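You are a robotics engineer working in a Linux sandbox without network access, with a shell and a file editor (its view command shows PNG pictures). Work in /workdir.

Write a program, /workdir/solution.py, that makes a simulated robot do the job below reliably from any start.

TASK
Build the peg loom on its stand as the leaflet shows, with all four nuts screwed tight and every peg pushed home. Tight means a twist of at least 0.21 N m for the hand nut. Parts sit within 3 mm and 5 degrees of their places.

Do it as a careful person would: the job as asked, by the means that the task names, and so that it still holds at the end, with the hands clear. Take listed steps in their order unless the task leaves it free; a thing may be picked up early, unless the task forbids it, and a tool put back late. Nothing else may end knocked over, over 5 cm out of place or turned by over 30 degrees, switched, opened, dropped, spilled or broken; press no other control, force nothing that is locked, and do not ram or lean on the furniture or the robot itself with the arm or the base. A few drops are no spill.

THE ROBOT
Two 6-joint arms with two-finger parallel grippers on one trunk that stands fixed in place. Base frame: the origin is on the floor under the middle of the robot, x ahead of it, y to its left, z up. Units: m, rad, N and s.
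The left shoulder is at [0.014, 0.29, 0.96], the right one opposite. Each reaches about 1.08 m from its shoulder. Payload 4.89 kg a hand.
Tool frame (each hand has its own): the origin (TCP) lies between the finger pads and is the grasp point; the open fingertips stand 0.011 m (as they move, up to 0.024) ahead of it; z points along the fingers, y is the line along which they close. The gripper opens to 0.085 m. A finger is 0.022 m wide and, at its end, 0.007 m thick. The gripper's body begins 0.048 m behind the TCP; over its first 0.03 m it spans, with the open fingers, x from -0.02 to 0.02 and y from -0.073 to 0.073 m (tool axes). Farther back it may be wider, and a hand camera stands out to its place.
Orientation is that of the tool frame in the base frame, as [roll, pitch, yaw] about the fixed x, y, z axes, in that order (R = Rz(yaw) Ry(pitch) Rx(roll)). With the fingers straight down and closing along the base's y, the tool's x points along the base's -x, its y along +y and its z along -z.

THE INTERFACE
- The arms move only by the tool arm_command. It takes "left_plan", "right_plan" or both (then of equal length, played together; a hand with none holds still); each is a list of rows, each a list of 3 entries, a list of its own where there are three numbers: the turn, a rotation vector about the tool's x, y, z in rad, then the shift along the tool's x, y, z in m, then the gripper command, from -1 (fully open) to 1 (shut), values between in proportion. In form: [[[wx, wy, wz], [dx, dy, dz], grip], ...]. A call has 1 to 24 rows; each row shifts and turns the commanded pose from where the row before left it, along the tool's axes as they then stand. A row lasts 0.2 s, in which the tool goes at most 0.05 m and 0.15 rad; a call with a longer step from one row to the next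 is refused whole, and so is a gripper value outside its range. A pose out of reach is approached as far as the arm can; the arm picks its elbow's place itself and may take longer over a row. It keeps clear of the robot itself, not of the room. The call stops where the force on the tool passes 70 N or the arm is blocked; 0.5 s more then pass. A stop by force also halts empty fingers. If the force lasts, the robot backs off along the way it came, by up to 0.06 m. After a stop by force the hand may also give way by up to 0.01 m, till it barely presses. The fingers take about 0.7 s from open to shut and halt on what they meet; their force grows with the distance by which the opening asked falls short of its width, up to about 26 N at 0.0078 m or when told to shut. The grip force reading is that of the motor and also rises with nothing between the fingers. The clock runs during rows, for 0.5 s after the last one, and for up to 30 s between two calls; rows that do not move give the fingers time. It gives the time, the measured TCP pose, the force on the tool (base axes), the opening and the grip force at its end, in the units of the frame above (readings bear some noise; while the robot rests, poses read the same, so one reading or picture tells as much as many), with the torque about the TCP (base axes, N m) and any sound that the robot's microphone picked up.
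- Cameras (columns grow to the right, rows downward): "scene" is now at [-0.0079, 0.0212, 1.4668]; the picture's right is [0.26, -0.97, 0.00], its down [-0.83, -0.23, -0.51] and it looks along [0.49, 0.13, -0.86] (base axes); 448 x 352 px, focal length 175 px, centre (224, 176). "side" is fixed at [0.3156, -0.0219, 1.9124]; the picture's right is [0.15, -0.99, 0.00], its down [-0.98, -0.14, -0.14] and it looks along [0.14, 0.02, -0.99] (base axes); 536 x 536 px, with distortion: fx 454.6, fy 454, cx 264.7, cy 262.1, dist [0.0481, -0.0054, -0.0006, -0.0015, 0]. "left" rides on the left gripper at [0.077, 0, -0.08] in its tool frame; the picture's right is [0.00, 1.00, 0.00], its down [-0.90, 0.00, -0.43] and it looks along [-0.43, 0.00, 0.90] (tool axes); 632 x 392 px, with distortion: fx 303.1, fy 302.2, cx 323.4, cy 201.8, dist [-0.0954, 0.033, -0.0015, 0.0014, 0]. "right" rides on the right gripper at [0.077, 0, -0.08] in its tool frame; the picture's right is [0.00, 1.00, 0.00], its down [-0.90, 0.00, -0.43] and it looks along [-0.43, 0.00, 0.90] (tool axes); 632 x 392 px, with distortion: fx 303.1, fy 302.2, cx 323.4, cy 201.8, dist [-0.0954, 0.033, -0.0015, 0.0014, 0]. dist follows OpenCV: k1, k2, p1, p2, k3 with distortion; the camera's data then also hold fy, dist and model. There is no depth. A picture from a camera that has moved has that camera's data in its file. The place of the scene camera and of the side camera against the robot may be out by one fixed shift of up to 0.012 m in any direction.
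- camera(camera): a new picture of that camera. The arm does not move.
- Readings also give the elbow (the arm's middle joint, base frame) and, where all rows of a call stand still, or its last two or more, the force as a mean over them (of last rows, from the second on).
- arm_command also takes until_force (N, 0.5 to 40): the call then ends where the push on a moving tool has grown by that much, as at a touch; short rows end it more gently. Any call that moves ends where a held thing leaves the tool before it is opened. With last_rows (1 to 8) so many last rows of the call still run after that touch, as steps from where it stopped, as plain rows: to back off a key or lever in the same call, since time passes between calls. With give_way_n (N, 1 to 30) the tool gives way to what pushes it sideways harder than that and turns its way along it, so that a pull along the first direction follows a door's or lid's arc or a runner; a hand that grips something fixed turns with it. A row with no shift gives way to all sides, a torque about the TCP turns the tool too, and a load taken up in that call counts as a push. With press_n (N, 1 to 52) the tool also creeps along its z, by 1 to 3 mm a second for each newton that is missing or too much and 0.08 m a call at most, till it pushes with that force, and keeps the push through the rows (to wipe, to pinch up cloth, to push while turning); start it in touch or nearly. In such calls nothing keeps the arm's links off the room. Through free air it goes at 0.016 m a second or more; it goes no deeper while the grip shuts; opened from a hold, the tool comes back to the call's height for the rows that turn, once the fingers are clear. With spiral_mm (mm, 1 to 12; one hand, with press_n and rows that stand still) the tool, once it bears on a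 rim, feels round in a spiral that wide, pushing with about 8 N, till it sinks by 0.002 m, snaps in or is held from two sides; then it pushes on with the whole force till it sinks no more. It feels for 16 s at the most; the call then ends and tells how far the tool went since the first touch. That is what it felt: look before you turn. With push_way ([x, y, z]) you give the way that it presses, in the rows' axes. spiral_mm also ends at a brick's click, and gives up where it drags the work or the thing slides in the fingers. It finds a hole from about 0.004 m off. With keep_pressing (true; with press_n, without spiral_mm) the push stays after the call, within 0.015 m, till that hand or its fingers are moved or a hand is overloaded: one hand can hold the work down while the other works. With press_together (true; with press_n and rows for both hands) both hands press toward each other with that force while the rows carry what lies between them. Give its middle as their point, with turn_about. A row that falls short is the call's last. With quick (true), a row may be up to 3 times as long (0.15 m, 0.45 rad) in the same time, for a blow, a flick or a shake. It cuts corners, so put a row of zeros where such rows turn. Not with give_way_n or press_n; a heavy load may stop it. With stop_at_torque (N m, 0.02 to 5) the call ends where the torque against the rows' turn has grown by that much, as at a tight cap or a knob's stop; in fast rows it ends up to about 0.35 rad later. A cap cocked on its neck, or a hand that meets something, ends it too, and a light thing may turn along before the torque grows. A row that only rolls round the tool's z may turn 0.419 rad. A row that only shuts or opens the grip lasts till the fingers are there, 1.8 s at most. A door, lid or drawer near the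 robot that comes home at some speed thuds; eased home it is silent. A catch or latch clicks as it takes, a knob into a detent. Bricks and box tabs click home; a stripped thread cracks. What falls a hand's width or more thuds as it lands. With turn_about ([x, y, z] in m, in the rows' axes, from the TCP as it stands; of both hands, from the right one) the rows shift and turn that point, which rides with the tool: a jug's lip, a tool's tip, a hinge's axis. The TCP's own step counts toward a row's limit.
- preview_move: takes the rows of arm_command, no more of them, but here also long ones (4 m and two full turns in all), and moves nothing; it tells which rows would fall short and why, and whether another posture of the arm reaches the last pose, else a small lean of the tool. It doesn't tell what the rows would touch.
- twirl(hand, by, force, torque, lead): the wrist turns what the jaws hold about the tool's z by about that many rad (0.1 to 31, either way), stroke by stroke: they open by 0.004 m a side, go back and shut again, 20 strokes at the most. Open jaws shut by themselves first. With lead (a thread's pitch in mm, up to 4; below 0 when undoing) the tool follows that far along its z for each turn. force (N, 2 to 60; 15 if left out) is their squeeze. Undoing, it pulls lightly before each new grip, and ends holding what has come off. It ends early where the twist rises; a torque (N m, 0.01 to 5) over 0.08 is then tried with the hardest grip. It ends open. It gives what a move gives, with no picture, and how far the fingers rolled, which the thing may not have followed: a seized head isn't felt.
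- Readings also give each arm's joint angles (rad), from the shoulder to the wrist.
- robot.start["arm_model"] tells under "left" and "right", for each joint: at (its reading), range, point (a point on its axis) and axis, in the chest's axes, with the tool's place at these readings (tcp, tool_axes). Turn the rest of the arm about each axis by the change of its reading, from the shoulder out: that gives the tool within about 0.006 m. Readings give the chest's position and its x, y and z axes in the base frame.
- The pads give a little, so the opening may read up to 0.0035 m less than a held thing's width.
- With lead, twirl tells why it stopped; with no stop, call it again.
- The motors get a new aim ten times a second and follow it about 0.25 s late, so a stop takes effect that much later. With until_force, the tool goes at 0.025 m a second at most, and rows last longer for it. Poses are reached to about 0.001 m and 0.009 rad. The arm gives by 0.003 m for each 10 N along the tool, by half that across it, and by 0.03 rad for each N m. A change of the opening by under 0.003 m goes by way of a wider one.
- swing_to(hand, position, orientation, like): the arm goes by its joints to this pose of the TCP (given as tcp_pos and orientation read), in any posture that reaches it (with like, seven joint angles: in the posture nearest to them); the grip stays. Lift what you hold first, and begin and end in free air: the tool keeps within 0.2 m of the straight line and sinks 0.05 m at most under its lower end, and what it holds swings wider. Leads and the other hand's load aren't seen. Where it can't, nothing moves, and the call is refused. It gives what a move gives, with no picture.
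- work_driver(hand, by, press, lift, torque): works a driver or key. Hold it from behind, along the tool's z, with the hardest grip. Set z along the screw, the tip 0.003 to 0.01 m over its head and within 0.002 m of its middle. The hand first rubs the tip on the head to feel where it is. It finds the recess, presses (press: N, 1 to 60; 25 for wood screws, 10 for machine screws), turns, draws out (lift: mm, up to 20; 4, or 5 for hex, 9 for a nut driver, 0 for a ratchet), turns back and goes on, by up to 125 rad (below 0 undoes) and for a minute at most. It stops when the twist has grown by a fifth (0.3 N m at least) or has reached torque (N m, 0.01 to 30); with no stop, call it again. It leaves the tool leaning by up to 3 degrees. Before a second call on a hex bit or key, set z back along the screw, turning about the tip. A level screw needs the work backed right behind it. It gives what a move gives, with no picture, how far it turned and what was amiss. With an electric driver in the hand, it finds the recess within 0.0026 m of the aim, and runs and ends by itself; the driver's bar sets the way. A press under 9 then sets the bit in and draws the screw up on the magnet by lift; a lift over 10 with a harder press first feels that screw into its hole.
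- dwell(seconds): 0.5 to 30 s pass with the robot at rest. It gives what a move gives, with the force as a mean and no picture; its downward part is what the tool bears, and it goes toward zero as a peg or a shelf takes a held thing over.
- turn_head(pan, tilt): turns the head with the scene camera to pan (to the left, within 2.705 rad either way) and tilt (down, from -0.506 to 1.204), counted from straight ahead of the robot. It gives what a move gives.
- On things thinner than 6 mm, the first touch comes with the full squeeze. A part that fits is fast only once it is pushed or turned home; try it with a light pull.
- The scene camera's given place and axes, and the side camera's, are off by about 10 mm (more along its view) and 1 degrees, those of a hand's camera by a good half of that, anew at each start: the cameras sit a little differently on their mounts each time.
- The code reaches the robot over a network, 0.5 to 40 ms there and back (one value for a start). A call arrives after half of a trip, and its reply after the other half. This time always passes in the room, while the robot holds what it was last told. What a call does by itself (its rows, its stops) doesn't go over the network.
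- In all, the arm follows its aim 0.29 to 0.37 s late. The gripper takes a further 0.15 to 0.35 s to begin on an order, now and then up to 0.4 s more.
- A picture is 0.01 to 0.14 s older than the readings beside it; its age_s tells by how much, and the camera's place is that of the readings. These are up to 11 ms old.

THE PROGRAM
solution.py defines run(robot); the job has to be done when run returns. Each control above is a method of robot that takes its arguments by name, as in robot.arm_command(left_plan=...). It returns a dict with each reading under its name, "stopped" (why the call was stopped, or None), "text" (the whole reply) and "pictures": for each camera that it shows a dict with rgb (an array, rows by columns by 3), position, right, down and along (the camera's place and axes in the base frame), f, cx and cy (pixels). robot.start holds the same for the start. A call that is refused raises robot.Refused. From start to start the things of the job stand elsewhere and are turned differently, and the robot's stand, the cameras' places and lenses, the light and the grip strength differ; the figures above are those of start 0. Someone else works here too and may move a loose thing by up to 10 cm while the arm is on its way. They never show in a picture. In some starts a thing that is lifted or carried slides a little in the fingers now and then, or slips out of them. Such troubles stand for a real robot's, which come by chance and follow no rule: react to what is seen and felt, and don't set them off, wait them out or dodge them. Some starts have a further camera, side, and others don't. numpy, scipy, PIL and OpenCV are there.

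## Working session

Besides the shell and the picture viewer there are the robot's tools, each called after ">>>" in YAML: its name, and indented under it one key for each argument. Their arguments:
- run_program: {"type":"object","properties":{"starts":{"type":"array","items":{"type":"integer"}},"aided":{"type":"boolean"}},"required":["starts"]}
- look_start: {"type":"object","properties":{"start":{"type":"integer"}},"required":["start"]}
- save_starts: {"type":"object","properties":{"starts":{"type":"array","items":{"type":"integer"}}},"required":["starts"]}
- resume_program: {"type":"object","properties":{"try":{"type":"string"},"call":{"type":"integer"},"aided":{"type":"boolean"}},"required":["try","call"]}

Start 0 reads:
time_s: 0.0
left_tcp_pos: [0.6312, 0.0738, 0.9967]
left_orientation: [3.141, 0.0, 3.141]
left_contact_force: [-0.1, 0.4, 0.3]
left_ft_torque: [0.0, 0.0, -0.01]
left_width: 0.0852
left_grasp_force: 0.0
left_joint angles: [0.344, 0.431, 0.0, 1.417, 1.848, 1.571, 0.344]
left_elbow: [0.2265, 0.354, 1.346]
right_tcp_pos: [0.5963, -0.4503, 1.0828]
right_orientation: [-3.142, 0.0, -3.141]
right_contact_force: [0.3, 0.6, 0.4]
right_ft_torque: [0.01, 0.0, 0.0]
right_width: 0.085
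right_grasp_force: 0.0
right_joint angles: [-0.309, 0.075, 0.0, 1.646, 1.723, 1.571, -0.309]
right_elbow: [0.0917, -0.4205, 1.3858]
chest position: [-0.0001, -0.0, 0.9601]
chest axes: [[1.0, 0.0004, 0.0], [-0.0004, 1.0, 0.0], [0.0, 0.0, 1.0]]
head pan, tilt: [0.265, 1.038]
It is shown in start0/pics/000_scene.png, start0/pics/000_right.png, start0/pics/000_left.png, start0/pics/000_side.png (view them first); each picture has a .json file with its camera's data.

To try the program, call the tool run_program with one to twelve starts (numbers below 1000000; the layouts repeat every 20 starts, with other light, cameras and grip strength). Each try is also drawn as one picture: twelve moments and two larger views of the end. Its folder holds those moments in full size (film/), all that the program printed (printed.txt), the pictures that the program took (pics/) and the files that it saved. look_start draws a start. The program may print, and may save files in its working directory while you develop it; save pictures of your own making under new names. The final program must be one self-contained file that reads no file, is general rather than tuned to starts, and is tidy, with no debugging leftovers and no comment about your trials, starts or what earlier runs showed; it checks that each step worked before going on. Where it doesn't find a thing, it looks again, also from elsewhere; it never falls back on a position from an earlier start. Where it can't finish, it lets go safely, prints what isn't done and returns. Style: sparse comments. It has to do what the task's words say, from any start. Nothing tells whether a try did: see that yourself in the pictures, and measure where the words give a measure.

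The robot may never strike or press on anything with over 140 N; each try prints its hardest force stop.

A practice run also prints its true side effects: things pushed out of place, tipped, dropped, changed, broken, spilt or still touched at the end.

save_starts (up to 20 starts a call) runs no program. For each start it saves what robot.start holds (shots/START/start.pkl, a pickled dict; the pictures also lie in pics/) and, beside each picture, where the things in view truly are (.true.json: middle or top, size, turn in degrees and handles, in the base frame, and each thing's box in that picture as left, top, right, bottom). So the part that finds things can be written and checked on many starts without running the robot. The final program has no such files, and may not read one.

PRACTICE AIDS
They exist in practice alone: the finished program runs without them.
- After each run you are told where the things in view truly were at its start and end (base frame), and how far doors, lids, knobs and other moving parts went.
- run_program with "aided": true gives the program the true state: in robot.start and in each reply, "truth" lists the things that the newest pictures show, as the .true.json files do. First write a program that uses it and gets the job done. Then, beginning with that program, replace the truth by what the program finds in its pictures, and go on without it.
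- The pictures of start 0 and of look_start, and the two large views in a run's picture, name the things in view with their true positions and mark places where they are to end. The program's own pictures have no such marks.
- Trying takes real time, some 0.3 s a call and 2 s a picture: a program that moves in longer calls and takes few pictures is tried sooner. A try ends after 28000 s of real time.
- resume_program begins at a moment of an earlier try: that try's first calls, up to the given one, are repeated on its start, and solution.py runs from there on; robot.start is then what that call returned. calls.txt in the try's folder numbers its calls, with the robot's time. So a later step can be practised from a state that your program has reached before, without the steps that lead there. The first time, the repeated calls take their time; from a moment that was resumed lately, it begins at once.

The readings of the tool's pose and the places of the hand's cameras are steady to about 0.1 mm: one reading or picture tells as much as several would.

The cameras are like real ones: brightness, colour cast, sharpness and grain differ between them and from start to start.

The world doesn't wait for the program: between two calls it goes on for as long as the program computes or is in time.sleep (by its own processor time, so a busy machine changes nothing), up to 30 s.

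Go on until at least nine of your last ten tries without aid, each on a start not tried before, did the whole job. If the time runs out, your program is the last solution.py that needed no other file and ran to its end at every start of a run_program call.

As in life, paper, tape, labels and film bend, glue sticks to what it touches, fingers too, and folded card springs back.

```bash
cd /workdir; ls -laR . | head -100; cat start0/pics/*.json | head -200; nproc; free -g
```

```text
.:
total 16
drwxr-xr-x  4 agent agent 4096 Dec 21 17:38 .
drwxr-xr-x 22 root  root  4096 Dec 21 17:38 ..
drwxr-xr-x  2 agent agent 4096 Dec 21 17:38 pics
drwxr-xr-x  3 agent agent 4096 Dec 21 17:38 start0

./pics:
total 8
drwxr-xr-x 2 agent agent 4096 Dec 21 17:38 .
drwxr-xr-x 4 agent agent 4096 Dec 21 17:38 ..

./start0:
total 12
drwxr-xr-x 3 agent agent 4096 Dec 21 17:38 .
drwxr-xr-x 4 agent agent 4096 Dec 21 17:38 ..
drwxr-xr-x 2 agent agent 4096 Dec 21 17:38 pics

./start0/pics:
total 1204
drwxr-xr-x 2 agent agent   4096 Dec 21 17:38 .
drwxr-xr-x 3 agent agent   4096 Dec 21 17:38 ..
-rw-r--r-- 1 agent agent    272 Jan  1  1970 000_left.json
-rw-r--r-- 1 agent agent 321964 Jan  1  1970 000_left.png
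-rw-r--r-- 1 agent agent    273 Jan  1  1970 000_right.json
-rw-r--r-- 1 agent agent 272030 Jan  1  1970 000_right.png
-rw-r--r-- 1 agent agent    197 Jan  1  1970 000_scene.json
-rw-r--r-- 1 agent agent 229359 Jan  1  1970 000_scene.png
-rw-r--r-- 1 agent agent    278 Jan  1  1970 000_side.json
-rw-r--r-- 1 agent agent 377331 Jan  1  1970 000_side.png
{"position": [0.5538, 0.0736, 1.077], "right": [-0.0007, 1.0, 0.0001], "down": [0.9033, 0.0006, 0.4291], "along": [0.4291, 0.0004, -0.9033], "f": 303.1, "cx": 323.4, "cy": 201.8, "fy": 302.2, "dist": [-0.0954, 0.033, -0.0015, 0.0014, 0], "model": "radial", "age_s": 0.046}{"position": [0.5198, -0.4509, 1.1628], "right": [-0.0003, 1.0, 0.001], "down": [0.9031, -0.0001, 0.4296], "along": [0.4296, 0.001, -0.9031], "f": 303.1, "cx": 323.4, "cy": 201.8, "fy": 302.2, "dist": [-0.0954, 0.033, -0.0015, 0.0014, 0], "model": "radial", "age_s": 0.038}{"position": [-0.0079, 0.0212, 1.4668], "right": [0.262, -0.9651, 0.0], "down": [-0.8318, -0.2258, -0.5071], "along": [0.4894, 0.1329, -0.8619], "f": 175.3, "cx": 224.0, "cy": 176.0, "age_s": 0.02}{"position": [0.3156, -0.0219, 1.9124], "right": [0.146, -0.9893, 0.0], "down": [-0.9796, -0.1446, -0.1399], "along": [0.1384, 0.0204, -0.9902], "f": 454.6, "cx": 264.7, "cy": 262.1, "fy": 454.0, "dist": [0.0481, -0.0054, -0.0006, -0.0015, 0], "model": "radial", "age_s": 0.072}2
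               total        used        free      shared  buff/cache   available
Mem:               3           0           3           0           0           3
Swap:              0           0           0
```

View /workdir/start0/pics/000_scene.png

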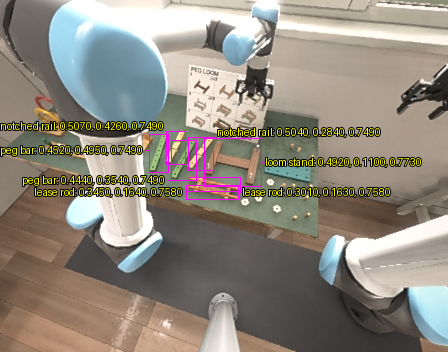

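View /workdir/start0/pics/000_right.png

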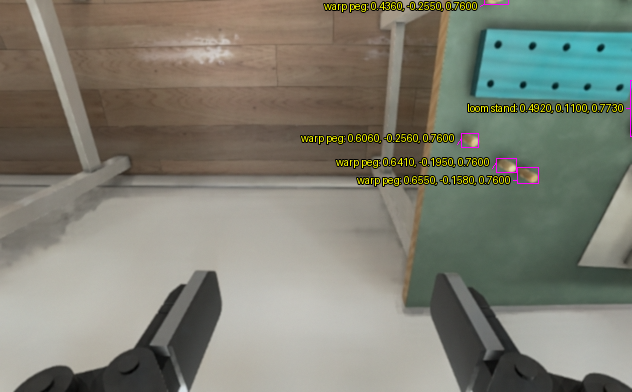

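View /workdir/start0/pics/000_left.png

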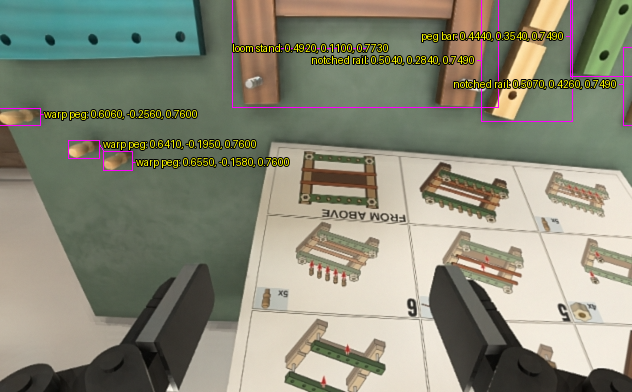

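View /workdir/start0/pics/000_side.png

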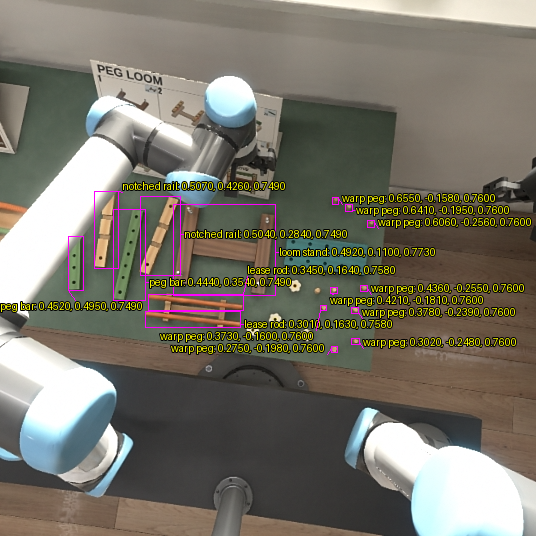

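>>> save_starts:
  starts: [0,1,2,3,4,5,6,7,8,9,10,11,12,13,14,15,16,17,18,19]

```text
shots/0: start.pkl, pics/000_scene.true.json, pics/000_right.true.json, pics/000_left.true.json, pics/000_side.true.json
shots/1: start.pkl, pics/000_scene.true.json, pics/000_right.true.json, pics/000_left.true.json, pics/000_side.true.json
shots/2: start.pkl, pics/000_scene.true.json, pics/000_right.true.json, pics/000_left.true.json, pics/000_side.true.json
shots/3: start.pkl, pics/000_scene.true.json, pics/000_right.true.json, pics/000_left.true.json, pics/000_side.true.json
shots/4: start.pkl, pics/000_scene.true.json, pics/000_right.true.json, pics/000_left.true.json, pics/000_side.true.json
shots/5: start.pkl, pics/000_scene.true.json, pics/000_right.true.json, pics/000_left.true.json, pics/000_side.true.json
shots/6: start.pkl, pics/000_scene.true.json, pics/000_right.true.json, pics/000_left.true.json, pics/000_side.true.json
shots/7: start.pkl, pics/000_scene.true.json, pics/000_right.true.json, pics/000_left.true.json, pics/000_side.true.json
shots/8: start.pkl, pics/000_scene.true.json, pics/000_right.true.json, pics/000_left.true.json, pics/000_side.true.json
shots/9: start.pkl, pics/000_scene.true.json, pics/000_right.true.json, pics/000_left.true.json, pics/000_side.true.json
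shots/10: start.pkl, pics/000_scene.true.json, pics/000_right.true.json, pics/000_left.true.json, pics/000_side.true.json
shots/11: start.pkl, pics/000_scene.true.json, pics/000_right.true.json, pics/000_left.true.json, pics/000_side.true.json
shots/12: start.pkl, pics/000_scene.true.json, pics/000_right.true.json, pics/000_left.true.json, pics/000_side.true.json
shots/13: start.pkl, pics/000_scene.true.json, pics/000_right.true.json, pics/000_left.true.json, pics/000_side.true.json
shots/14: start.pkl, pics/000_scene.true.json, pics/000_right.true.json, pics/000_left.true.json, pics/000_side.true.json
shots/15: start.pkl, pics/000_scene.true.json, pics/000_right.true.json, pics/000_left.true.json, pics/000_side.true.json
shots/16: start.pkl, pics/000_scene.true.json, pics/000_right.true.json, pics/000_left.true.json, pics/000_side.true.json
shots/17: start.pkl, pics/000_scene.true.json, pics/000_right.true.json, pics/000_left.true.json, pics/000_side.true.json
shots/18: start.pkl, pics/000_scene.true.json, pics/000_right.true.json, pics/000_left.true.json, pics/000_side.true.json
shots/19: start.pkl, pics/000_scene.true.json, pics/000_right.true.json, pics/000_left.true.json, pics/000_side.true.json
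```

```bash
cd /workdir; ls shots/0 shots/0/pics; cat shots/0/pics/000_side.true.json; echo; python3 -c "
import pickle
d=pickle.load(open('shots/0/start.pkl','rb'))
for k,v in d.items():
    if k=='pictures':
        for c,p in v.items(): print(c,{a:(b if a!='rgb' else b.shape) for a,b in p.items()})
    else: print(k,':',v)
"; python3 -V; python3 -c "import cv2,scipy,numpy;print(cv2.__version__,scipy.__version__,numpy.__version__)"; pip list 2>/dev/null
```

```text
shots/0:
pics
start.pkl

shots/0/pics:
000_left.json
000_left.png
000_left.true.json
000_right.json
000_right.png
000_right.true.json
000_scene.json
000_scene.png
000_scene.true.json
000_side.json
000_side.png
000_side.true.json
{"time_s": 0.0, "things": [{"name": "loom stand", "centre": [0.492, 0.11, 0.773], "size": [0.236, 0.21, 0.065], "yaw": -90.0, "tilt": 0, "foot_top_z": [0.74, 0.805], "box": [173, 204, 275, 295]}, {"name": "notched rail", "centre": [0.504, 0.284, 0.749], "size": [0.21, 0.026, 0.018], "yaw": 168.0, "tilt": 0, "foot_top_z": [0.74, 0.758], "box": [140, 196, 180, 275]}, {"name": "peg bar", "centre": [0.444, 0.354, 0.749], "size": [0.236, 0.028, 0.018], "yaw": -2.0, "tilt": 0, "foot_top_z": [0.74, 0.758], "box": [113, 209, 145, 300]}, {"name": "lease rod", "centre": [0.301, 0.163, 0.758], "size": [0.24, 0.012, 0.012], "yaw": -89.0, "tilt": 0, "foot_top_z": [0.752, 0.764], "box": [145, 311, 240, 327]}, {"name": "warp peg", "centre": [0.302, -0.248, 0.76], "size": [0.013, 0.013, 0.039], "yaw": -75.0, "tilt": 0, "foot_top_z": [0.74, 0.779], "box": [351, 338, 359, 344]}, {"name": "warp peg", "centre": [0.655, -0.158, 0.76], "size": [0.013, 0.013, 0.039], "yaw": -60.0, "tilt": 0, "foot_top_z": [0.74, 0.779], "box": [332, 197, 338, 204]}, {"name": "warp peg", "centre": [0.378, -0.239, 0.76], "size":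 [0.013, 0.013, 0.039], "yaw": -24.0, "tilt": 0, "foot_top_z": [0.74, 0.779], "box": [351, 307, 358, 313]}, {"name": "warp peg", "centre": [0.275, -0.198, 0.76], "size": [0.013, 0.013, 0.039], "yaw": -45.0, "tilt": 0, "foot_top_z": [0.74, 0.779], "box": [331, 346, 337, 352]}, {"name": "warp peg", "centre": [0.421, -0.181, 0.76], "size": [0.013, 0.013, 0.039], "yaw": 166.0, "tilt": 0, "foot_top_z": [0.74, 0.779], "box": [330, 287, 337, 293]}, {"name": "notched rail", "centre": [0.507, 0.426, 0.749], "size": [0.21, 0.026, 0.018], "yaw": 2.0, "tilt": 0, "foot_top_z": [0.74, 0.758], "box": [94, 191, 118, 268]}, {"name": "peg bar", "centre": [0.452, 0.495, 0.749], "size": [0.236, 0.028, 0.018], "yaw": 10.0, "tilt": 0, "foot_top_z": [0.74, 0.758], "box": [68, 236, 83, 290]}, {"name": "lease rod", "centre": [0.345, 0.164, 0.758], "size": [0.24, 0.012, 0.012], "yaw": -89.0, "tilt": 0, "foot_top_z": [0.752, 0.764], "box": [148, 294, 243, 310]}, {"name": "warp peg", "centre": [0.641, -0.195, 0.76], "size": [0.013, 0.013, 0.039], "yaw": 171.0, "tilt": 0, "foot_top_z": [0.74, 0.779], "box": [345, 204, 352, 211]}, {"name": "warp peg", "centre": [0.606, -0.256, 0.76], "size": [0.013, 0.013, 0.039], "yaw": -65.0, "tilt": 0, "foot_top_z": [0.74, 0.779], "box": [367, 220, 374, 227]}, {"name": "warp peg", "centre": [0.436, -0.255, 0.76], "size": [0.013, 0.013, 0.039], "yaw": -75.0, "tilt": 0, "foot_top_z": [0.74, 0.779], "box": [360, 285, 367, 291]}, {"name": "warp peg", "centre": [0.373, -0.16, 0.76], "size": [0.013, 0.013, 0.039], "yaw": 7.0, "tilt": 0, "foot_top_z": [0.74, 0.779], "box": [320, 305, 326, 310]}]}
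stopped : None
text : time_s: 0.0
left_tcp_pos: [0.6312, 0.0738, 0.9967]
left_orientation: [3.141, 0.0, 3.141]
left_contact_force: [-0.1, 0.4, 0.3]
left_ft_torque: [0.0, 0.0, -0.01]
left_width: 0.0852
left_grasp_force: 0.0
left_joint angles: [0.344, 0.431, 0.0, 1.417, 1.848, 1.571, 0.344]
left_elbow: [0.2265, 0.354, 1.346]
right_tcp_pos: [0.5963, -0.4503, 1.0828]
right_orientation: [-3.142, 0.0, -3.141]
right_contact_force: [0.3, 0.6, 0.4]
right_ft_torque: [0.01, 0.0, 0.0]
right_width: 0.085
right_grasp_force: 0.0
right_joint angles: [-0.309, 0.075, 0.0, 1.646, 1.723, 1.571, -0.309]
right_elbow: [0.0917, -0.4205, 1.3858]
chest position: [-0.0001, -0.0, 0.9601]
chest axes: [[1.0, 0.0004, 0.0], [-0.0004, 1.0, 0.0], [0.0, 0.0, 1.0]]
head pan, tilt: [0.265, 1.038]
time_s : 0.0
left_tcp_pos : [0.6312, 0.0738, 0.9967]
left_orientation : [3.141, 0.0, 3.141]
left_contact_force : [-0.1, 0.4, 0.3]
left_ft_torque : [0.0, 0.0, -0.01]
left_width : 0.0852
left_grasp_force : 0.0
left_joint angles : [0.344, 0.431, 0.0, 1.417, 1.848, 1.571, 0.344]
left_elbow : [0.2265, 0.354, 1.346]
right_tcp_pos : [0.5963, -0.4503, 1.0828]
right_orientation : [-3.142, 0.0, -3.141]
right_contact_force : [0.3, 0.6, 0.4]
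right_ft_torque : [0.01, 0.0, 0.0]
right_width : 0.085
right_grasp_force : 0.0
right_joint angles : [-0.309, 0.075, 0.0, 1.646, 1.723, 1.571, -0.309]
right_elbow : [0.0917, -0.4205, 1.3858]
chest position : [-0.0001, -0.0, 0.9601]
chest axes : [[1.0, 0.0004, 0.0], [-0.0004, 1.0, 0.0], [0.0, 0.0, 1.0]]
head pan, tilt : [0.265, 1.038]
scene {'position': array([-0.0079,  0.0212,  1.4668]), 'right': array([ 0.262 , -0.9651,  0.    ]), 'down': array([-0.8318, -0.2258, -0.5071]), 'along': array([ 0.4894,  0.1329, -0.8619]), 'f': 175.3, 'cx': 224.0, 'cy': 176.0, 'age_s': 0.02, 'rgb': (352, 448, 3)}
right {'position': array([ 0.5198, -0.4509,  1.1628]), 'right': array([-3.e-04,  1.e+00,  1.e-03]), 'down': array([ 9.031e-01, -1.000e-04,  4.296e-01]), 'along': array([ 0.4296,  0.001 , -0.9031]), 'f': 303.1, 'cx': 323.4, 'cy': 201.8, 'fy': 302.2, 'dist': array([-0.0954,  0.033 , -0.0015,  0.0014,  0.    ]), 'model': 'radial', 'age_s': 0.038, 'rgb': (392, 632, 3)}
left {'position': array([0.5538, 0.0736, 1.077 ]), 'right': array([-7.e-04,  1.e+00,  1.e-04]), 'down': array([9.033e-01, 6.000e-04, 4.291e-01]), 'along': array([ 4.291e-01,  4.000e-04, -9.033e-01]), 'f': 303.1, 'cx': 323.4, 'cy': 201.8, 'fy': 302.2, 'dist': array([-0.0954,  0.033 , -0.0015,  0.0014,  0.    ]), 'model': 'radial', 'age_s': 0.046, 'rgb': (392, 632, 3)}
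side {'position': array([ 0.3156, -0.0219,  1.9124]), 'right': array([ 0.146 , -0.9893,  0.    ]), 'down': array([-0.9796, -0.1446, -0.1399]), 'along': array([ 0.1384,  0.0204, -0.9902]), 'f': 454.6, 'cx': 264.7, 'cy': 262.1, 'fy': 454.0, 'dist': array([ 0.0481, -0.0054, -0.0006, -0.0015,  0.    ]), 'model': 'radial', 'age_s': 0.072, 'rgb': (536, 536, 3)}
arm_model : {'left': {'at': [0.34331, 0.4304, 0.0, 1.41791, 1.84865, 1.57045, 0.34366], 'range': [[-2.96706, 2.96706], [-1.65806, 1.95477], [0.0, 0.0], [0.03491, 2.86234], [-1.15192, 4.76475], [-2.96706, 2.96706], [-3.05433, 3.05433]], 'point': [[0.06, 0.42, 0.0], [0.0135, 0.2901, 0.0], [0.0135, 0.2901, 0.0], [0.2246, 0.3537, 0.3862], [0.5796, 0.2268, 0.2788], [0.5369, 0.1072, 0.2788], [0.6311, 0.0735, 0.1789]], 'axis': [[0.0, 0.0, -1.0], [0.3366, 0.9416, 0.0], [0.0, 0.0, 0.0], [0.3366, 0.9416, 0.0], [-0.3366, -0.9416, 0.0], [0.9416, -0.3366, 0.0003], [-0.0002, 0.0003, 1.0]], 'slides': [False, False, False, False, False, False, False], 'tcp': [0.6311, 0.0735, 0.0368], 'tool_axes': [[-1.0, -0.0004, -0.0002], [-0.0004, 1.0, -0.0003], [0.0002, -0.0003, -1.0]]}, 'right': {'at': [-0.30962, 0.07592, 0.0, 1.64585, 1.72229, 1.5701, -0.30892], 'range': [[-2.96706, 2.96706], [-1.65806, 1.95477], [0.0, 0.0], [0.03491, 2.86234], [-1.15192, 4.76475], [-2.96706, 2.96706], [-3.05433, 3.05433]], 'point': [[0.06, -0.42, 0.0], [0.102, -0.2886, 0.0], [0.102, -0.2886, 0.0], [0.0928, -0.4232, 0.4238], [0.4619, -0.5412, 0.3649], [0.5006, -0.4203, 0.3649], [0.5959, -0.4507, 0.2649]], 'axis': [[0.0, 0.0, 1.0], [0.3047, 0.9525, 0.0], [0.0, 0.0, 0.0], [0.3047, 0.9525, 0.0], [-0.3047, -0.9525, 0.0], [-0.9525, 0.3047, -0.0006], [0.0007, 0.0005, -1.0]], 'slides': [False, False, False, False, False, False, False], 'tcp': [0.5961, -0.4506, 0.1229], 'tool_axes':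 [[-1.0, 0.0007, -0.0007], [0.0007, 1.0, 0.0005], [0.0007, 0.0005, -1.0]]}}
Python 3.13.15
4.12.0 1.16.1 2.3.5
```

```bash
cd /workdir; cat > mont.py <<'E'
import sys,cv2,numpy as np
def mont(files,out,cols,scale=1.0,label=True):
    ims=[]
    for f in files:
        im=cv2.imread(f) if isinstance(f,str) else f
        if im is None: continue
        if scale!=1: im=cv2.resize(im,None,fx=scale,fy=scale,interpolation=cv2.INTER_CUBIC if scale>1 else cv2.INTER_AREA)
        if label and isinstance(f,str): cv2.putText(im,f[-32:],(3,12),0,0.4,(0,255,255),1)
        ims.append(im)
    h=max(i.shape[0] for i in ims);w=max(i.shape[1] for i in ims)
    rows=(len(ims)+cols-1)//cols
    M=np.zeros((rows*h,cols*w,3),np.uint8)
    for k,i in enumerate(ims):
        M[k//cols*h:k//cols*h+i.shape[0],k%cols*w:k%cols*w+i.shape[1]]=i
    cv2.imwrite(out,M)
if __name__=='__main__':
    mont(sys.argv[4:],sys.argv[1],int(sys.argv[2]),float(sys.argv[3]))
E
mkdir -p v; python3 mont.py v/a.png 4 0.9 $(for i in 0 1 2 3 4 5 6 7 8 9 10 11; do echo shots/$i/pics/000_side.png; done); python3 mont.py v/b.png 4 1 $(for i in 0 1 2 3 4 5 6 7 8 9 10 11; do echo shots/$i/pics/000_scene.png; done)
python3 - <<'E'
import json,pickle
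for s in range(20):
    T={}
    for c in ['side','scene','left','right']:
        for t in json.load(open(f'shots/{s}/pics/000_{c}.true.json'))['things']:
            T[(t['name'],tuple(t['centre']))]=t
    d=pickle.load(open(f'shots/{s}/start.pkl','rb'))
    print(s,d['left_tcp_pos'],d['right_tcp_pos'],d['chest position'],d['head pan, tilt'])
    for k in sorted(T):
        if k[0]!='warp peg': print('   ',k,T[k]['size'],T[k]['yaw'],T[k]['foot_top_z'])
    print('    pegs',[k[1][:2] for k in T if k[0]=='warp peg'])
E
```

```text
0 [0.6312, 0.0738, 0.9967] [0.5963, -0.4503, 1.0828] [-0.0001, -0.0, 0.9601] [0.265, 1.038]
    ('lease rod', (0.301, 0.163, 0.758)) [0.24, 0.012, 0.012] -89.0 [0.752, 0.764]
    ('lease rod', (0.345, 0.164, 0.758)) [0.24, 0.012, 0.012] -89.0 [0.752, 0.764]
    ('loom stand', (0.492, 0.11, 0.773)) [0.236, 0.21, 0.065] -90.0 [0.74, 0.805]
    ('notched rail', (0.504, 0.284, 0.749)) [0.21, 0.026, 0.018] 168.0 [0.74, 0.758]
    ('notched rail', (0.507, 0.426, 0.749)) [0.21, 0.026, 0.018] 2.0 [0.74, 0.758]
    ('peg bar', (0.444, 0.354, 0.749)) [0.236, 0.028, 0.018] -2.0 [0.74, 0.758]
    ('peg bar', (0.452, 0.495, 0.749)) [0.236, 0.028, 0.018] 10.0 [0.74, 0.758]
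    pegs [(0.302, -0.248), (0.655, -0.158), (0.378, -0.239), (0.275, -0.198), (0.421, -0.181), (0.641, -0.195), (0.606, -0.256), (0.436, -0.255), (0.373, -0.16)]
1 [0.5254, 0.1952, 1.0685] [0.5848, -0.1838, 0.9905] [0.0, -0.0001, 0.96] [0.312, 0.948]
    ('lease rod', (0.323, 0.178, 0.758)) [0.24, 0.012, 0.012] -86.0 [0.752, 0.764]
    ('lease rod', (0.367, 0.181, 0.758)) [0.24, 0.012, 0.012] -86.0 [0.752, 0.764]
    ('loom stand', (0.522, 0.174, 0.773)) [0.236, 0.21, 0.065] -92.0 [0.74, 0.805]
    ('notched rail', (0.465, 0.337, 0.749)) [0.21, 0.026, 0.018] 1.0 [0.74, 0.758]
    ('notched rail', (0.512, 0.557, 0.749)) [0.21, 0.026, 0.018] 180.0 [0.74, 0.758]
    ('peg bar', (0.607, 0.499, 0.749)) [0.236, 0.028, 0.018] -1.0 [0.74, 0.758]
    ('peg bar', (0.668, 0.423, 0.749)) [0.236, 0.028, 0.018] -166.0 [0.74, 0.758]
    pegs [(0.488, -0.17), (0.5, 0.028), (0.354, -0.064), (0.673, -0.156), (0.637, -0.035), (0.67, 0.01), (0.371, -0.104), (0.628, -0.099), (0.733, -0.22)]
2 [0.6166, 0.2362, 0.9959] [0.6509, -0.3677, 1.0083] [0.0, -0.0001, 0.9601] [0.38, 1.087]
    ('lease rod', (0.244, 0.151, 0.758)) [0.24, 0.012, 0.012] -107.0 [0.752, 0.764]
    ('lease rod', (0.286, 0.138, 0.758)) [0.24, 0.012, 0.012] -107.0 [0.752, 0.764]
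    ('loom stand', (0.479, 0.205, 0.773)) [0.236, 0.21, 0.065] -178.0 [0.74, 0.805]
    ('notched rail', (0.337, 0.472, 0.749)) [0.21, 0.026, 0.018] 0.0 [0.74, 0.758]
    ('notched rail', (0.431, 0.357, 0.749)) [0.21, 0.026, 0.018] -176.0 [0.74, 0.758]
    ('peg bar', (0.4, 0.536, 0.749)) [0.236, 0.028, 0.018] -9.0 [0.74, 0.758]
    ('peg bar', (0.402, 0.408, 0.749)) [0.236, 0.028, 0.018] 0.0 [0.74, 0.758]
    pegs [(0.595, -0.186), (0.339, -0.136), (0.293, -0.137), (0.365, -0.078), (0.549, -0.026), (0.319, -0.085), (0.355, -0.225), (0.383, -0.143), (0.241, -0.085)]
3 [0.5343, 0.1696, 0.9942] [0.5147, -0.222, 1.0845] [0.0, -0.0, 0.9601] [0.243, 1.134]
    ('lease rod', (0.22, 0.127, 0.758)) [0.24, 0.012, 0.012] -96.0 [0.752, 0.764]
    ('lease rod', (0.264, 0.123, 0.758)) [0.24, 0.012, 0.012] -96.0 [0.752, 0.764]
    ('loom stand', (0.477, 0.118, 0.773)) [0.236, 0.21, 0.065] -81.0 [0.74, 0.805]
    ('notched rail', (0.368, 0.395, 0.749)) [0.21, 0.026, 0.018] 3.0 [0.74, 0.758]
    ('notched rail', (0.39, 0.282, 0.749)) [0.21, 0.026, 0.018] 0.0 [0.74, 0.758]
    ('peg bar', (0.402, 0.493, 0.749)) [0.236, 0.028, 0.018] 22.0 [0.74, 0.758]
    ('peg bar', (0.408, 0.344, 0.749)) [0.236, 0.028, 0.018] 1.0 [0.74, 0.758]
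    pegs [(0.537, -0.149), (0.581, -0.264), (0.381, -0.095), (0.341, -0.261), (0.387, -0.146), (0.58, -0.075), (0.24, -0.047), (0.344, -0.23), (0.358, -0.191)]
4 [0.5521, 0.0959, 1.0113] [0.498, -0.2572, 1.0404] [-0.0001, -0.0001, 0.9598] [0.105, 1.005]
    ('lease rod', (0.318, 0.132, 0.758)) [0.24, 0.012, 0.012] -92.0 [0.752, 0.764]
    ('lease rod', (0.362, 0.131, 0.758)) [0.24, 0.012, 0.012] -92.0 [0.752, 0.764]
    ('loom stand', (0.525, 0.139, 0.773)) [0.236, 0.21, 0.065] -4.0 [0.74, 0.805]
    ('notched rail', (0.44, 0.282, 0.749)) [0.21, 0.026, 0.018] 0.0 [0.74, 0.758]
    ('notched rail', (0.509, 0.514, 0.749)) [0.21, 0.026, 0.018] 6.0 [0.74, 0.758]
    ('peg bar', (0.437, 0.414, 0.749)) [0.236, 0.028, 0.018] 11.0 [0.74, 0.758]
    ('peg bar', (0.479, 0.33, 0.749)) [0.236, 0.028, 0.018] -3.0 [0.74, 0.758]
    pegs [(0.258, -0.261), (0.424, -0.14), (0.61, -0.076), (0.459, -0.022), (0.431, -0.259), (0.508, -0.01), (0.393, -0.027), (0.336, -0.112), (0.602, -0.014)]
5 [0.5738, 0.4073, 1.023] [0.6503, -0.2252, 1.0108] [0.0, 0.0001, 0.96] [0.33, 1.059]
    ('lease rod', (0.261, 0.233, 0.758)) [0.24, 0.012, 0.012] -99.0 [0.752, 0.764]
    ('lease rod', (0.304, 0.226, 0.758)) [0.24, 0.012, 0.012] -99.0 [0.752, 0.764]
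    ('loom stand', (0.485, 0.217, 0.773)) [0.236, 0.21, 0.065] -94.0 [0.74, 0.805]
    ('notched rail', (0.337, 0.516, 0.749)) [0.21, 0.026, 0.018] 7.0 [0.74, 0.758]
    ('notched rail', (0.39, 0.382, 0.749)) [0.21, 0.026, 0.018] 0.0 [0.74, 0.758]
    ('peg bar', (0.394, 0.439, 0.749)) [0.236, 0.028, 0.018] -7.0 [0.74, 0.758]
    ('peg bar', (0.495, 0.601, 0.749)) [0.236, 0.028, 0.018] -10.0 [0.74, 0.758]
    pegs [(0.268, 0.003), (0.306, -0.081), (0.348, -0.08), (0.591, -0.127), (0.366, 0.023), (0.573, 0.026), (0.424, -0.186), (0.34, -0.043), (0.542, -0.127)]
6 [0.5593, 0.2327, 1.0341] [0.5379, -0.1582, 1.0399] [-0.0, -0.0001, 0.9599] [0.335, 0.977]
    ('lease rod', (0.334, 0.161, 0.758)) [0.24, 0.012, 0.012] -82.0 [0.752, 0.764]
    ('lease rod', (0.377, 0.167, 0.758)) [0.24, 0.012, 0.012] -82.0 [0.752, 0.764]
    ('loom stand', (0.574, 0.174, 0.773)) [0.236, 0.21, 0.065] -90.0 [0.74, 0.805]
    ('notched rail', (0.559, 0.484, 0.749)) [0.21, 0.026, 0.018] -9.0 [0.74, 0.758]
    ('notched rail', (0.582, 0.338, 0.749)) [0.21, 0.026, 0.018] -6.0 [0.74, 0.758]
    ('peg bar', (0.494, 0.562, 0.749)) [0.236, 0.028, 0.018] -5.0 [0.74, 0.758]
    ('peg bar', (0.538, 0.395, 0.749)) [0.236, 0.028, 0.018] -2.0 [0.74, 0.758]
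    pegs [(0.314, -0.013), (0.655, -0.061), (0.407, -0.072), (0.668, 0.017), (0.381, -0.03), (0.495, -0.186), (0.63, -0.172), (0.632, 0.015), (0.43, -0.127)]
7 [0.5926, 0.3882, 1.0171] [0.5491, -0.1127, 1.0222] [-0.0001, 0.0002, 0.96] [0.461, 1.005]
    ('lease rod', (0.22, 0.263, 0.758)) [0.24, 0.012, 0.012] -96.0 [0.752, 0.764]
    ('lease rod', (0.264, 0.258, 0.758)) [0.24, 0.012, 0.012] -96.0 [0.752, 0.764]
    ('loom stand', (0.42, 0.282, 0.773)) [0.236, 0.21, 0.065] -91.0 [0.74, 0.805]
    ('notched rail', (0.329, 0.44, 0.749)) [0.21, 0.026, 0.018] -1.0 [0.74, 0.758]
    ('notched rail', (0.444, 0.575, 0.749)) [0.21, 0.026, 0.018] -2.0 [0.74, 0.758]
    ('peg bar', (0.323, 0.506, 0.749)) [0.236, 0.028, 0.018] 0.0 [0.74, 0.758]
    ('peg bar', (0.502, 0.634, 0.749)) [0.236, 0.028, 0.018] -6.0 [0.74, 0.758]
    pegs [(0.579, 0.164), (0.579, 0.069), (0.227, 0.006), (0.33, -0.133), (0.555, -0.015), (0.638, -0.099), (0.213, 0.09), (0.564, 0.102), (0.345, 0.106)]
8 [0.6132, 0.2998, 1.0708] [0.5876, -0.2063, 1.074] [-0.0, -0.0, 0.9599] [0.442, 1.035]
    ('lease rod', (0.249, 0.218, 0.758)) [0.24, 0.012, 0.012] -96.0 [0.752, 0.764]
    ('lease rod', (0.293, 0.213, 0.758)) [0.24, 0.012, 0.012] -96.0 [0.752, 0.764]
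    ('loom stand', (0.459, 0.218, 0.773)) [0.236, 0.21, 0.065] -91.0 [0.74, 0.805]
    ('notched rail', (0.39, 0.382, 0.749)) [0.21, 0.026, 0.018] 0.0 [0.74, 0.758]
    ('notched rail', (0.558, 0.491, 0.749)) [0.21, 0.026, 0.018] 176.0 [0.74, 0.758]
    ('peg bar', (0.396, 0.571, 0.749)) [0.236, 0.028, 0.018] 177.0 [0.74, 0.758]
    ('peg bar', (0.409, 0.433, 0.749)) [0.236, 0.028, 0.018] -3.0 [0.74, 0.758]
    pegs [(0.292, -0.085), (0.659, -0.087), (0.228, -0.064), (0.614, -0.074), (0.238, -0.027), (0.35, 0.034), (0.557, 0.071), (0.525, 0.015), (0.284, 0.069)]
9 [0.66, 0.4154, 1.0793] [0.5958, -0.2294, 1.0134] [0.0001, -0.0, 0.9599] [0.412, 1.018]
    ('lease rod', (0.29, 0.21, 0.758)) [0.24, 0.012, 0.012] -90.0 [0.752, 0.764]
    ('lease rod', (0.334, 0.21, 0.758)) [0.24, 0.012, 0.012] -90.0 [0.752, 0.764]
    ('loom stand', (0.478, 0.209, 0.773)) [0.236, 0.21, 0.065] -92.0 [0.74, 0.805]
    ('notched rail', (0.388, 0.39, 0.749)) [0.21, 0.026, 0.018] -174.0 [0.74, 0.758]
    ('notched rail', (0.44, 0.5, 0.749)) [0.21, 0.026, 0.018] 0.0 [0.74, 0.758]
    ('peg bar', (0.376, 0.574, 0.749)) [0.236, 0.028, 0.018] 167.0 [0.74, 0.758]
    ('peg bar', (0.433, 0.448, 0.749)) [0.236, 0.028, 0.018] -1.0 [0.74, 0.758]
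    pegs [(0.613, 0.064), (0.422, -0.142), (0.278, -0.006), (0.28, 0.062), (0.347, 0.042), (0.338, -0.104), (0.626, -0.004), (0.284, -0.081), (0.44, -0.039)]
10 [0.667, 0.1773, 1.001] [0.6143, -0.2264, 1.0797] [0.0001, 0.0, 0.9602] [0.243, 1.03]
    ('lease rod', (0.286, 0.127, 0.758)) [0.24, 0.012, 0.012] -87.0 [0.752, 0.764]
    ('lease rod', (0.33, 0.129, 0.758)) [0.24, 0.012, 0.012] -87.0 [0.752, 0.764]
    ('loom stand', (0.47, 0.134, 0.773)) [0.236, 0.21, 0.065] -90.0 [0.74, 0.805]
    ('notched rail', (0.396, 0.428, 0.749)) [0.21, 0.026, 0.018] 0.0 [0.74, 0.758]
    ('notched rail', (0.44, 0.282, 0.749)) [0.21, 0.026, 0.018] 0.0 [0.74, 0.758]
    ('peg bar', (0.385, 0.343, 0.749)) [0.236, 0.028, 0.018] 6.0 [0.74, 0.758]
    ('peg bar', (0.462, 0.507, 0.749)) [0.236, 0.028, 0.018] -16.0 [0.74, 0.758]
    pegs [(0.396, -0.168), (0.414, -0.021), (0.286, -0.102), (0.678, -0.042), (0.421, -0.074), (0.509, -0.019), (0.362, -0.211), (0.377, -0.043), (0.564, -0.02)]
11 [0.6096, 0.3466, 1.0213] [0.5421, -0.1429, 0.9809] [0.0001, 0.0, 0.96] [0.407, 0.92]
    ('lease rod', (0.323, 0.255, 0.758)) [0.24, 0.012, 0.012] -91.0 [0.752, 0.764]
    ('lease rod', (0.367, 0.254, 0.758)) [0.24, 0.012, 0.012] -91.0 [0.752, 0.764]
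    ('loom stand', (0.565, 0.244, 0.773)) [0.236, 0.21, 0.065] -88.0 [0.74, 0.805]
    ('notched rail', (0.471, 0.434, 0.749)) [0.21, 0.026, 0.018] 2.0 [0.74, 0.758]
    ('notched rail', (0.543, 0.544, 0.749)) [0.21, 0.026, 0.018] 1.0 [0.74, 0.758]
    ('peg bar', (0.458, 0.485, 0.749)) [0.236, 0.028, 0.018] 0.0 [0.74, 0.758]
    ('peg bar', (0.562, 0.639, 0.749)) [0.236, 0.028, 0.018] -22.0 [0.74, 0.758]
    pegs [(0.496, -0.112), (0.335, 0.103), (0.641, 0.057), (0.496, 0.089), (0.484, 0.058), (0.672, -0.119), (0.48, -0.068), (0.371, 0.066), (0.716, 0.002)]
12 [0.6269, 0.1523, 1.0189] [0.6195, -0.3519, 0.9815] [0.0, 0.0001, 0.9601] [0.143, 1.016]
    ('lease rod', (0.289, 0.115, 0.758)) [0.24, 0.012, 0.012] -98.0 [0.752, 0.764]
    ('lease rod', (0.333, 0.109, 0.758)) [0.24, 0.012, 0.012] -98.0 [0.752, 0.764]
    ('loom stand', (0.492, 0.11, 0.773)) [0.236, 0.21, 0.065] -90.0 [0.74, 0.805]
    ('notched rail', (0.438, 0.285, 0.749)) [0.21, 0.026, 0.018] -171.0 [0.74, 0.758]
    ('notched rail', (0.44, 0.4, 0.749)) [0.21, 0.026, 0.018] 0.0 [0.74, 0.758]
    ('peg bar', (0.469, 0.351, 0.749)) [0.236, 0.028, 0.018] -179.0 [0.74, 0.758]
    ('peg bar', (0.552, 0.474, 0.749)) [0.236, 0.028, 0.018] 165.0 [0.74, 0.758]
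    pegs [(0.675, -0.1), (0.33, -0.152), (0.398, -0.246), (0.296, -0.163), (0.432, -0.242), (0.349, -0.042), (0.394, -0.118), (0.304, -0.205), (0.671, -0.272)]
13 [0.6867, 0.3225, 1.0092] [0.6299, -0.2262, 1.0555] [-0.0002, 0.0, 0.9599] [0.438, 1.073]
    ('lease rod', (0.223, 0.208, 0.758)) [0.24, 0.012, 0.012] -89.0 [0.752, 0.764]
    ('lease rod', (0.267, 0.209, 0.758)) [0.24, 0.012, 0.012] -89.0 [0.752, 0.764]
    ('loom stand', (0.43, 0.19, 0.773)) [0.236, 0.21, 0.065] -90.0 [0.74, 0.805]
    ('notched rail', (0.311, 0.367, 0.749)) [0.21, 0.026, 0.018] 178.0 [0.74, 0.758]
    ('notched rail', (0.418, 0.503, 0.749)) [0.21, 0.026, 0.018] -2.0 [0.74, 0.758]
    ('peg bar', (0.344, 0.577, 0.749)) [0.236, 0.028, 0.018] -11.0 [0.74, 0.758]
    ('peg bar', (0.345, 0.435, 0.749)) [0.236, 0.028, 0.018] -4.0 [0.74, 0.758]
    pegs [(0.55, -0.047), (0.222, 0.025), (0.289, -0.177), (0.396, -0.11), (0.254, 0.049), (0.344, -0.12), (0.552, 0.043), (0.251, -0.075), (0.382, -0.02)]
14 [0.5824, 0.2652, 1.0786] [0.6108, -0.2331, 0.9818] [0.0, -0.0001, 0.96] [0.319, 1.061]
    ('lease rod', (0.222, 0.175, 0.758)) [0.24, 0.012, 0.012] -91.0 [0.752, 0.764]
    ('lease rod', (0.266, 0.175, 0.758)) [0.24, 0.012, 0.012] -91.0 [0.752, 0.764]
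    ('loom stand', (0.447, 0.213, 0.773)) [0.236, 0.21, 0.065] -91.0 [0.74, 0.805]
    ('notched rail', (0.396, 0.372, 0.749)) [0.21, 0.026, 0.018] -3.0 [0.74, 0.758]
    ('notched rail', (0.424, 0.553, 0.749)) [0.21, 0.026, 0.018] 2.0 [0.74, 0.758]
    ('peg bar', (0.448, 0.615, 0.749)) [0.236, 0.028, 0.018] 6.0 [0.74, 0.758]
    ('peg bar', (0.469, 0.456, 0.749)) [0.236, 0.028, 0.018] -15.0 [0.74, 0.758]
    pegs [(0.58, 0.101), (0.38, 0.056), (0.618, -0.071), (0.38, -0.043), (0.245, 0.026), (0.323, -0.055), (0.488, -0.18), (0.36, 0.008), (0.283, -0.108)]
15 [0.6921, 0.2255, 0.9865] [0.6528, -0.3249, 1.0067] [-0.0002, 0.0001, 0.9599] [0.014, 0.888]
    ('lease rod', (0.562, 0.17, 0.758)) [0.24, 0.012, 0.012] -133.0 [0.752, 0.764]
    ('lease rod', (0.595, 0.14, 0.758)) [0.24, 0.012, 0.012] -133.0 [0.752, 0.764]
    ('loom stand', (0.737, 0.058, 0.773)) [0.236, 0.21, 0.065] -141.0 [0.74, 0.805]
    ('notched rail', (0.791, 0.245, 0.749)) [0.21, 0.026, 0.018] -44.0 [0.74, 0.758]
    ('notched rail', (0.882, 0.318, 0.749)) [0.21, 0.026, 0.018] -46.0 [0.74, 0.758]
    ('peg bar', (0.88, 0.237, 0.749)) [0.236, 0.028, 0.018] -47.0 [0.74, 0.758]
    ('peg bar', (1.017, 0.324, 0.749)) [0.236, 0.028, 0.018] 151.0 [0.74, 0.758]
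    pegs [(0.381, -0.124), (0.463, -0.221), (0.626, -0.284), (0.497, -0.043), (0.372, 0.013), (0.546, 0.007), (0.635, -0.177), (0.468, 0.0), (0.445, 0.139)]
16 [0.6729, 0.3837, 1.0102] [0.5471, -0.1218, 1.0466] [0.0001, 0.0, 0.96] [0.372, 1.042]
    ('lease rod', (0.239, 0.205, 0.758)) [0.24, 0.012, 0.012] -84.0 [0.752, 0.764]
    ('lease rod', (0.282, 0.21, 0.758)) [0.24, 0.012, 0.012] -84.0 [0.752, 0.764]
    ('loom stand', (0.435, 0.217, 0.773)) [0.236, 0.21, 0.065] -91.0 [0.74, 0.805]
    ('notched rail', (0.34, 0.522, 0.749)) [0.21, 0.026, 0.018] -8.0 [0.74, 0.758]
    ('notched rail', (0.369, 0.373, 0.749)) [0.21, 0.026, 0.018] -176.0 [0.74, 0.758]
    ('peg bar', (0.442, 0.44, 0.749)) [0.236, 0.028, 0.018] -2.0 [0.74, 0.758]
    ('peg bar', (0.468, 0.594, 0.749)) [0.236, 0.028, 0.018] 3.0 [0.74, 0.758]
    pegs [(0.57, 0.043), (0.357, -0.142), (0.542, 0.001), (0.621, -0.133), (0.216, -0.005), (0.574, 0.134), (0.589, -0.118), (0.256, -0.167), (0.528, -0.051)]
17 [0.6181, 0.221, 0.9856] [0.6952, -0.3567, 1.015] [0.0, -0.0, 0.9601] [0.038, 0.895]
    ('lease rod', (0.559, 0.219, 0.758)) [0.24, 0.012, 0.012] -135.0 [0.752, 0.764]
    ('lease rod', (0.59, 0.188, 0.758)) [0.24, 0.012, 0.012] -135.0 [0.752, 0.764]
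    ('loom stand', (0.702, 0.087, 0.773)) [0.236, 0.21, 0.065] -133.0 [0.74, 0.805]
    ('notched rail', (0.77, 0.265, 0.749)) [0.21, 0.026, 0.018] -58.0 [0.74, 0.758]
    ('notched rail', (0.897, 0.329, 0.749)) [0.21, 0.026, 0.018] -45.0 [0.74, 0.758]
    ('peg bar', (0.797, 0.341, 0.749)) [0.236, 0.028, 0.018] -45.0 [0.74, 0.758]
    ('peg bar', (0.99, 0.332, 0.749)) [0.236, 0.028, 0.018] -58.0 [0.74, 0.758]
    pegs [(0.676, -0.263), (0.429, -0.009), (0.635, -0.11), (0.628, -0.148), (0.408, 0.02), (0.476, 0.084), (0.644, -0.297), (0.722, -0.094), (0.451, 0.043)]
18 [0.7143, 0.3231, 1.0198] [0.7063, -0.2739, 1.0177] [-0.0001, -0.0001, 0.9599] [0.265, 1.002]
    ('lease rod', (0.272, 0.217, 0.758)) [0.24, 0.012, 0.012] -94.0 [0.752, 0.764]
    ('lease rod', (0.316, 0.214, 0.758)) [0.24, 0.012, 0.012] -94.0 [0.752, 0.764]
    ('loom stand', (0.483, 0.223, 0.773)) [0.236, 0.21, 0.065] -87.0 [0.74, 0.805]
    ('notched rail', (0.44, 0.382, 0.749)) [0.21, 0.026, 0.018] 0.0 [0.74, 0.758]
    ('notched rail', (0.456, 0.518, 0.749)) [0.21, 0.026, 0.018] 3.0 [0.74, 0.758]
    ('peg bar', (0.425, 0.432, 0.749)) [0.236, 0.028, 0.018] -179.0 [0.74, 0.758]
    ('peg bar', (0.528, 0.601, 0.749)) [0.236, 0.028, 0.018] -9.0 [0.74, 0.758]
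    pegs [(0.364, -0.063), (0.263, -0.055), (0.513, -0.175), (0.617, 0.086), (0.552, -0.035), (0.329, -0.114), (0.397, -0.063), (0.696, 0.056), (0.391, -0.126)]
19 [0.6754, 0.2805, 1.0419] [0.6624, -0.2824, 1.0904] [-0.0001, 0.0001, 0.9599] [0.136, 0.995]
    ('lease rod', (0.313, 0.112, 0.758)) [0.24, 0.012, 0.012] -81.0 [0.752, 0.764]
    ('lease rod', (0.356, 0.119, 0.758)) [0.24, 0.012, 0.012] -81.0 [0.752, 0.764]
    ('loom stand', (0.513, 0.128, 0.773)) [0.236, 0.21, 0.065] -93.0 [0.74, 0.805]
    ('notched rail', (0.44, 0.282, 0.749)) [0.21, 0.026, 0.018] 0.0 [0.74, 0.758]
    ('notched rail', (0.475, 0.41, 0.749)) [0.21, 0.026, 0.018] -8.0 [0.74, 0.758]
    ('peg bar', (0.471, 0.474, 0.749)) [0.236, 0.028, 0.018] -3.0 [0.74, 0.758]
    ('peg bar', (0.478, 0.337, 0.749)) [0.236, 0.028, 0.018] -1.0 [0.74, 0.758]
    pegs [(0.592, -0.09), (0.44, -0.256), (0.35, -0.036), (0.615, -0.257), (0.582, -0.038), (0.453, -0.028), (0.658, -0.126), (0.436, -0.105), (0.67, -0.078)]
```

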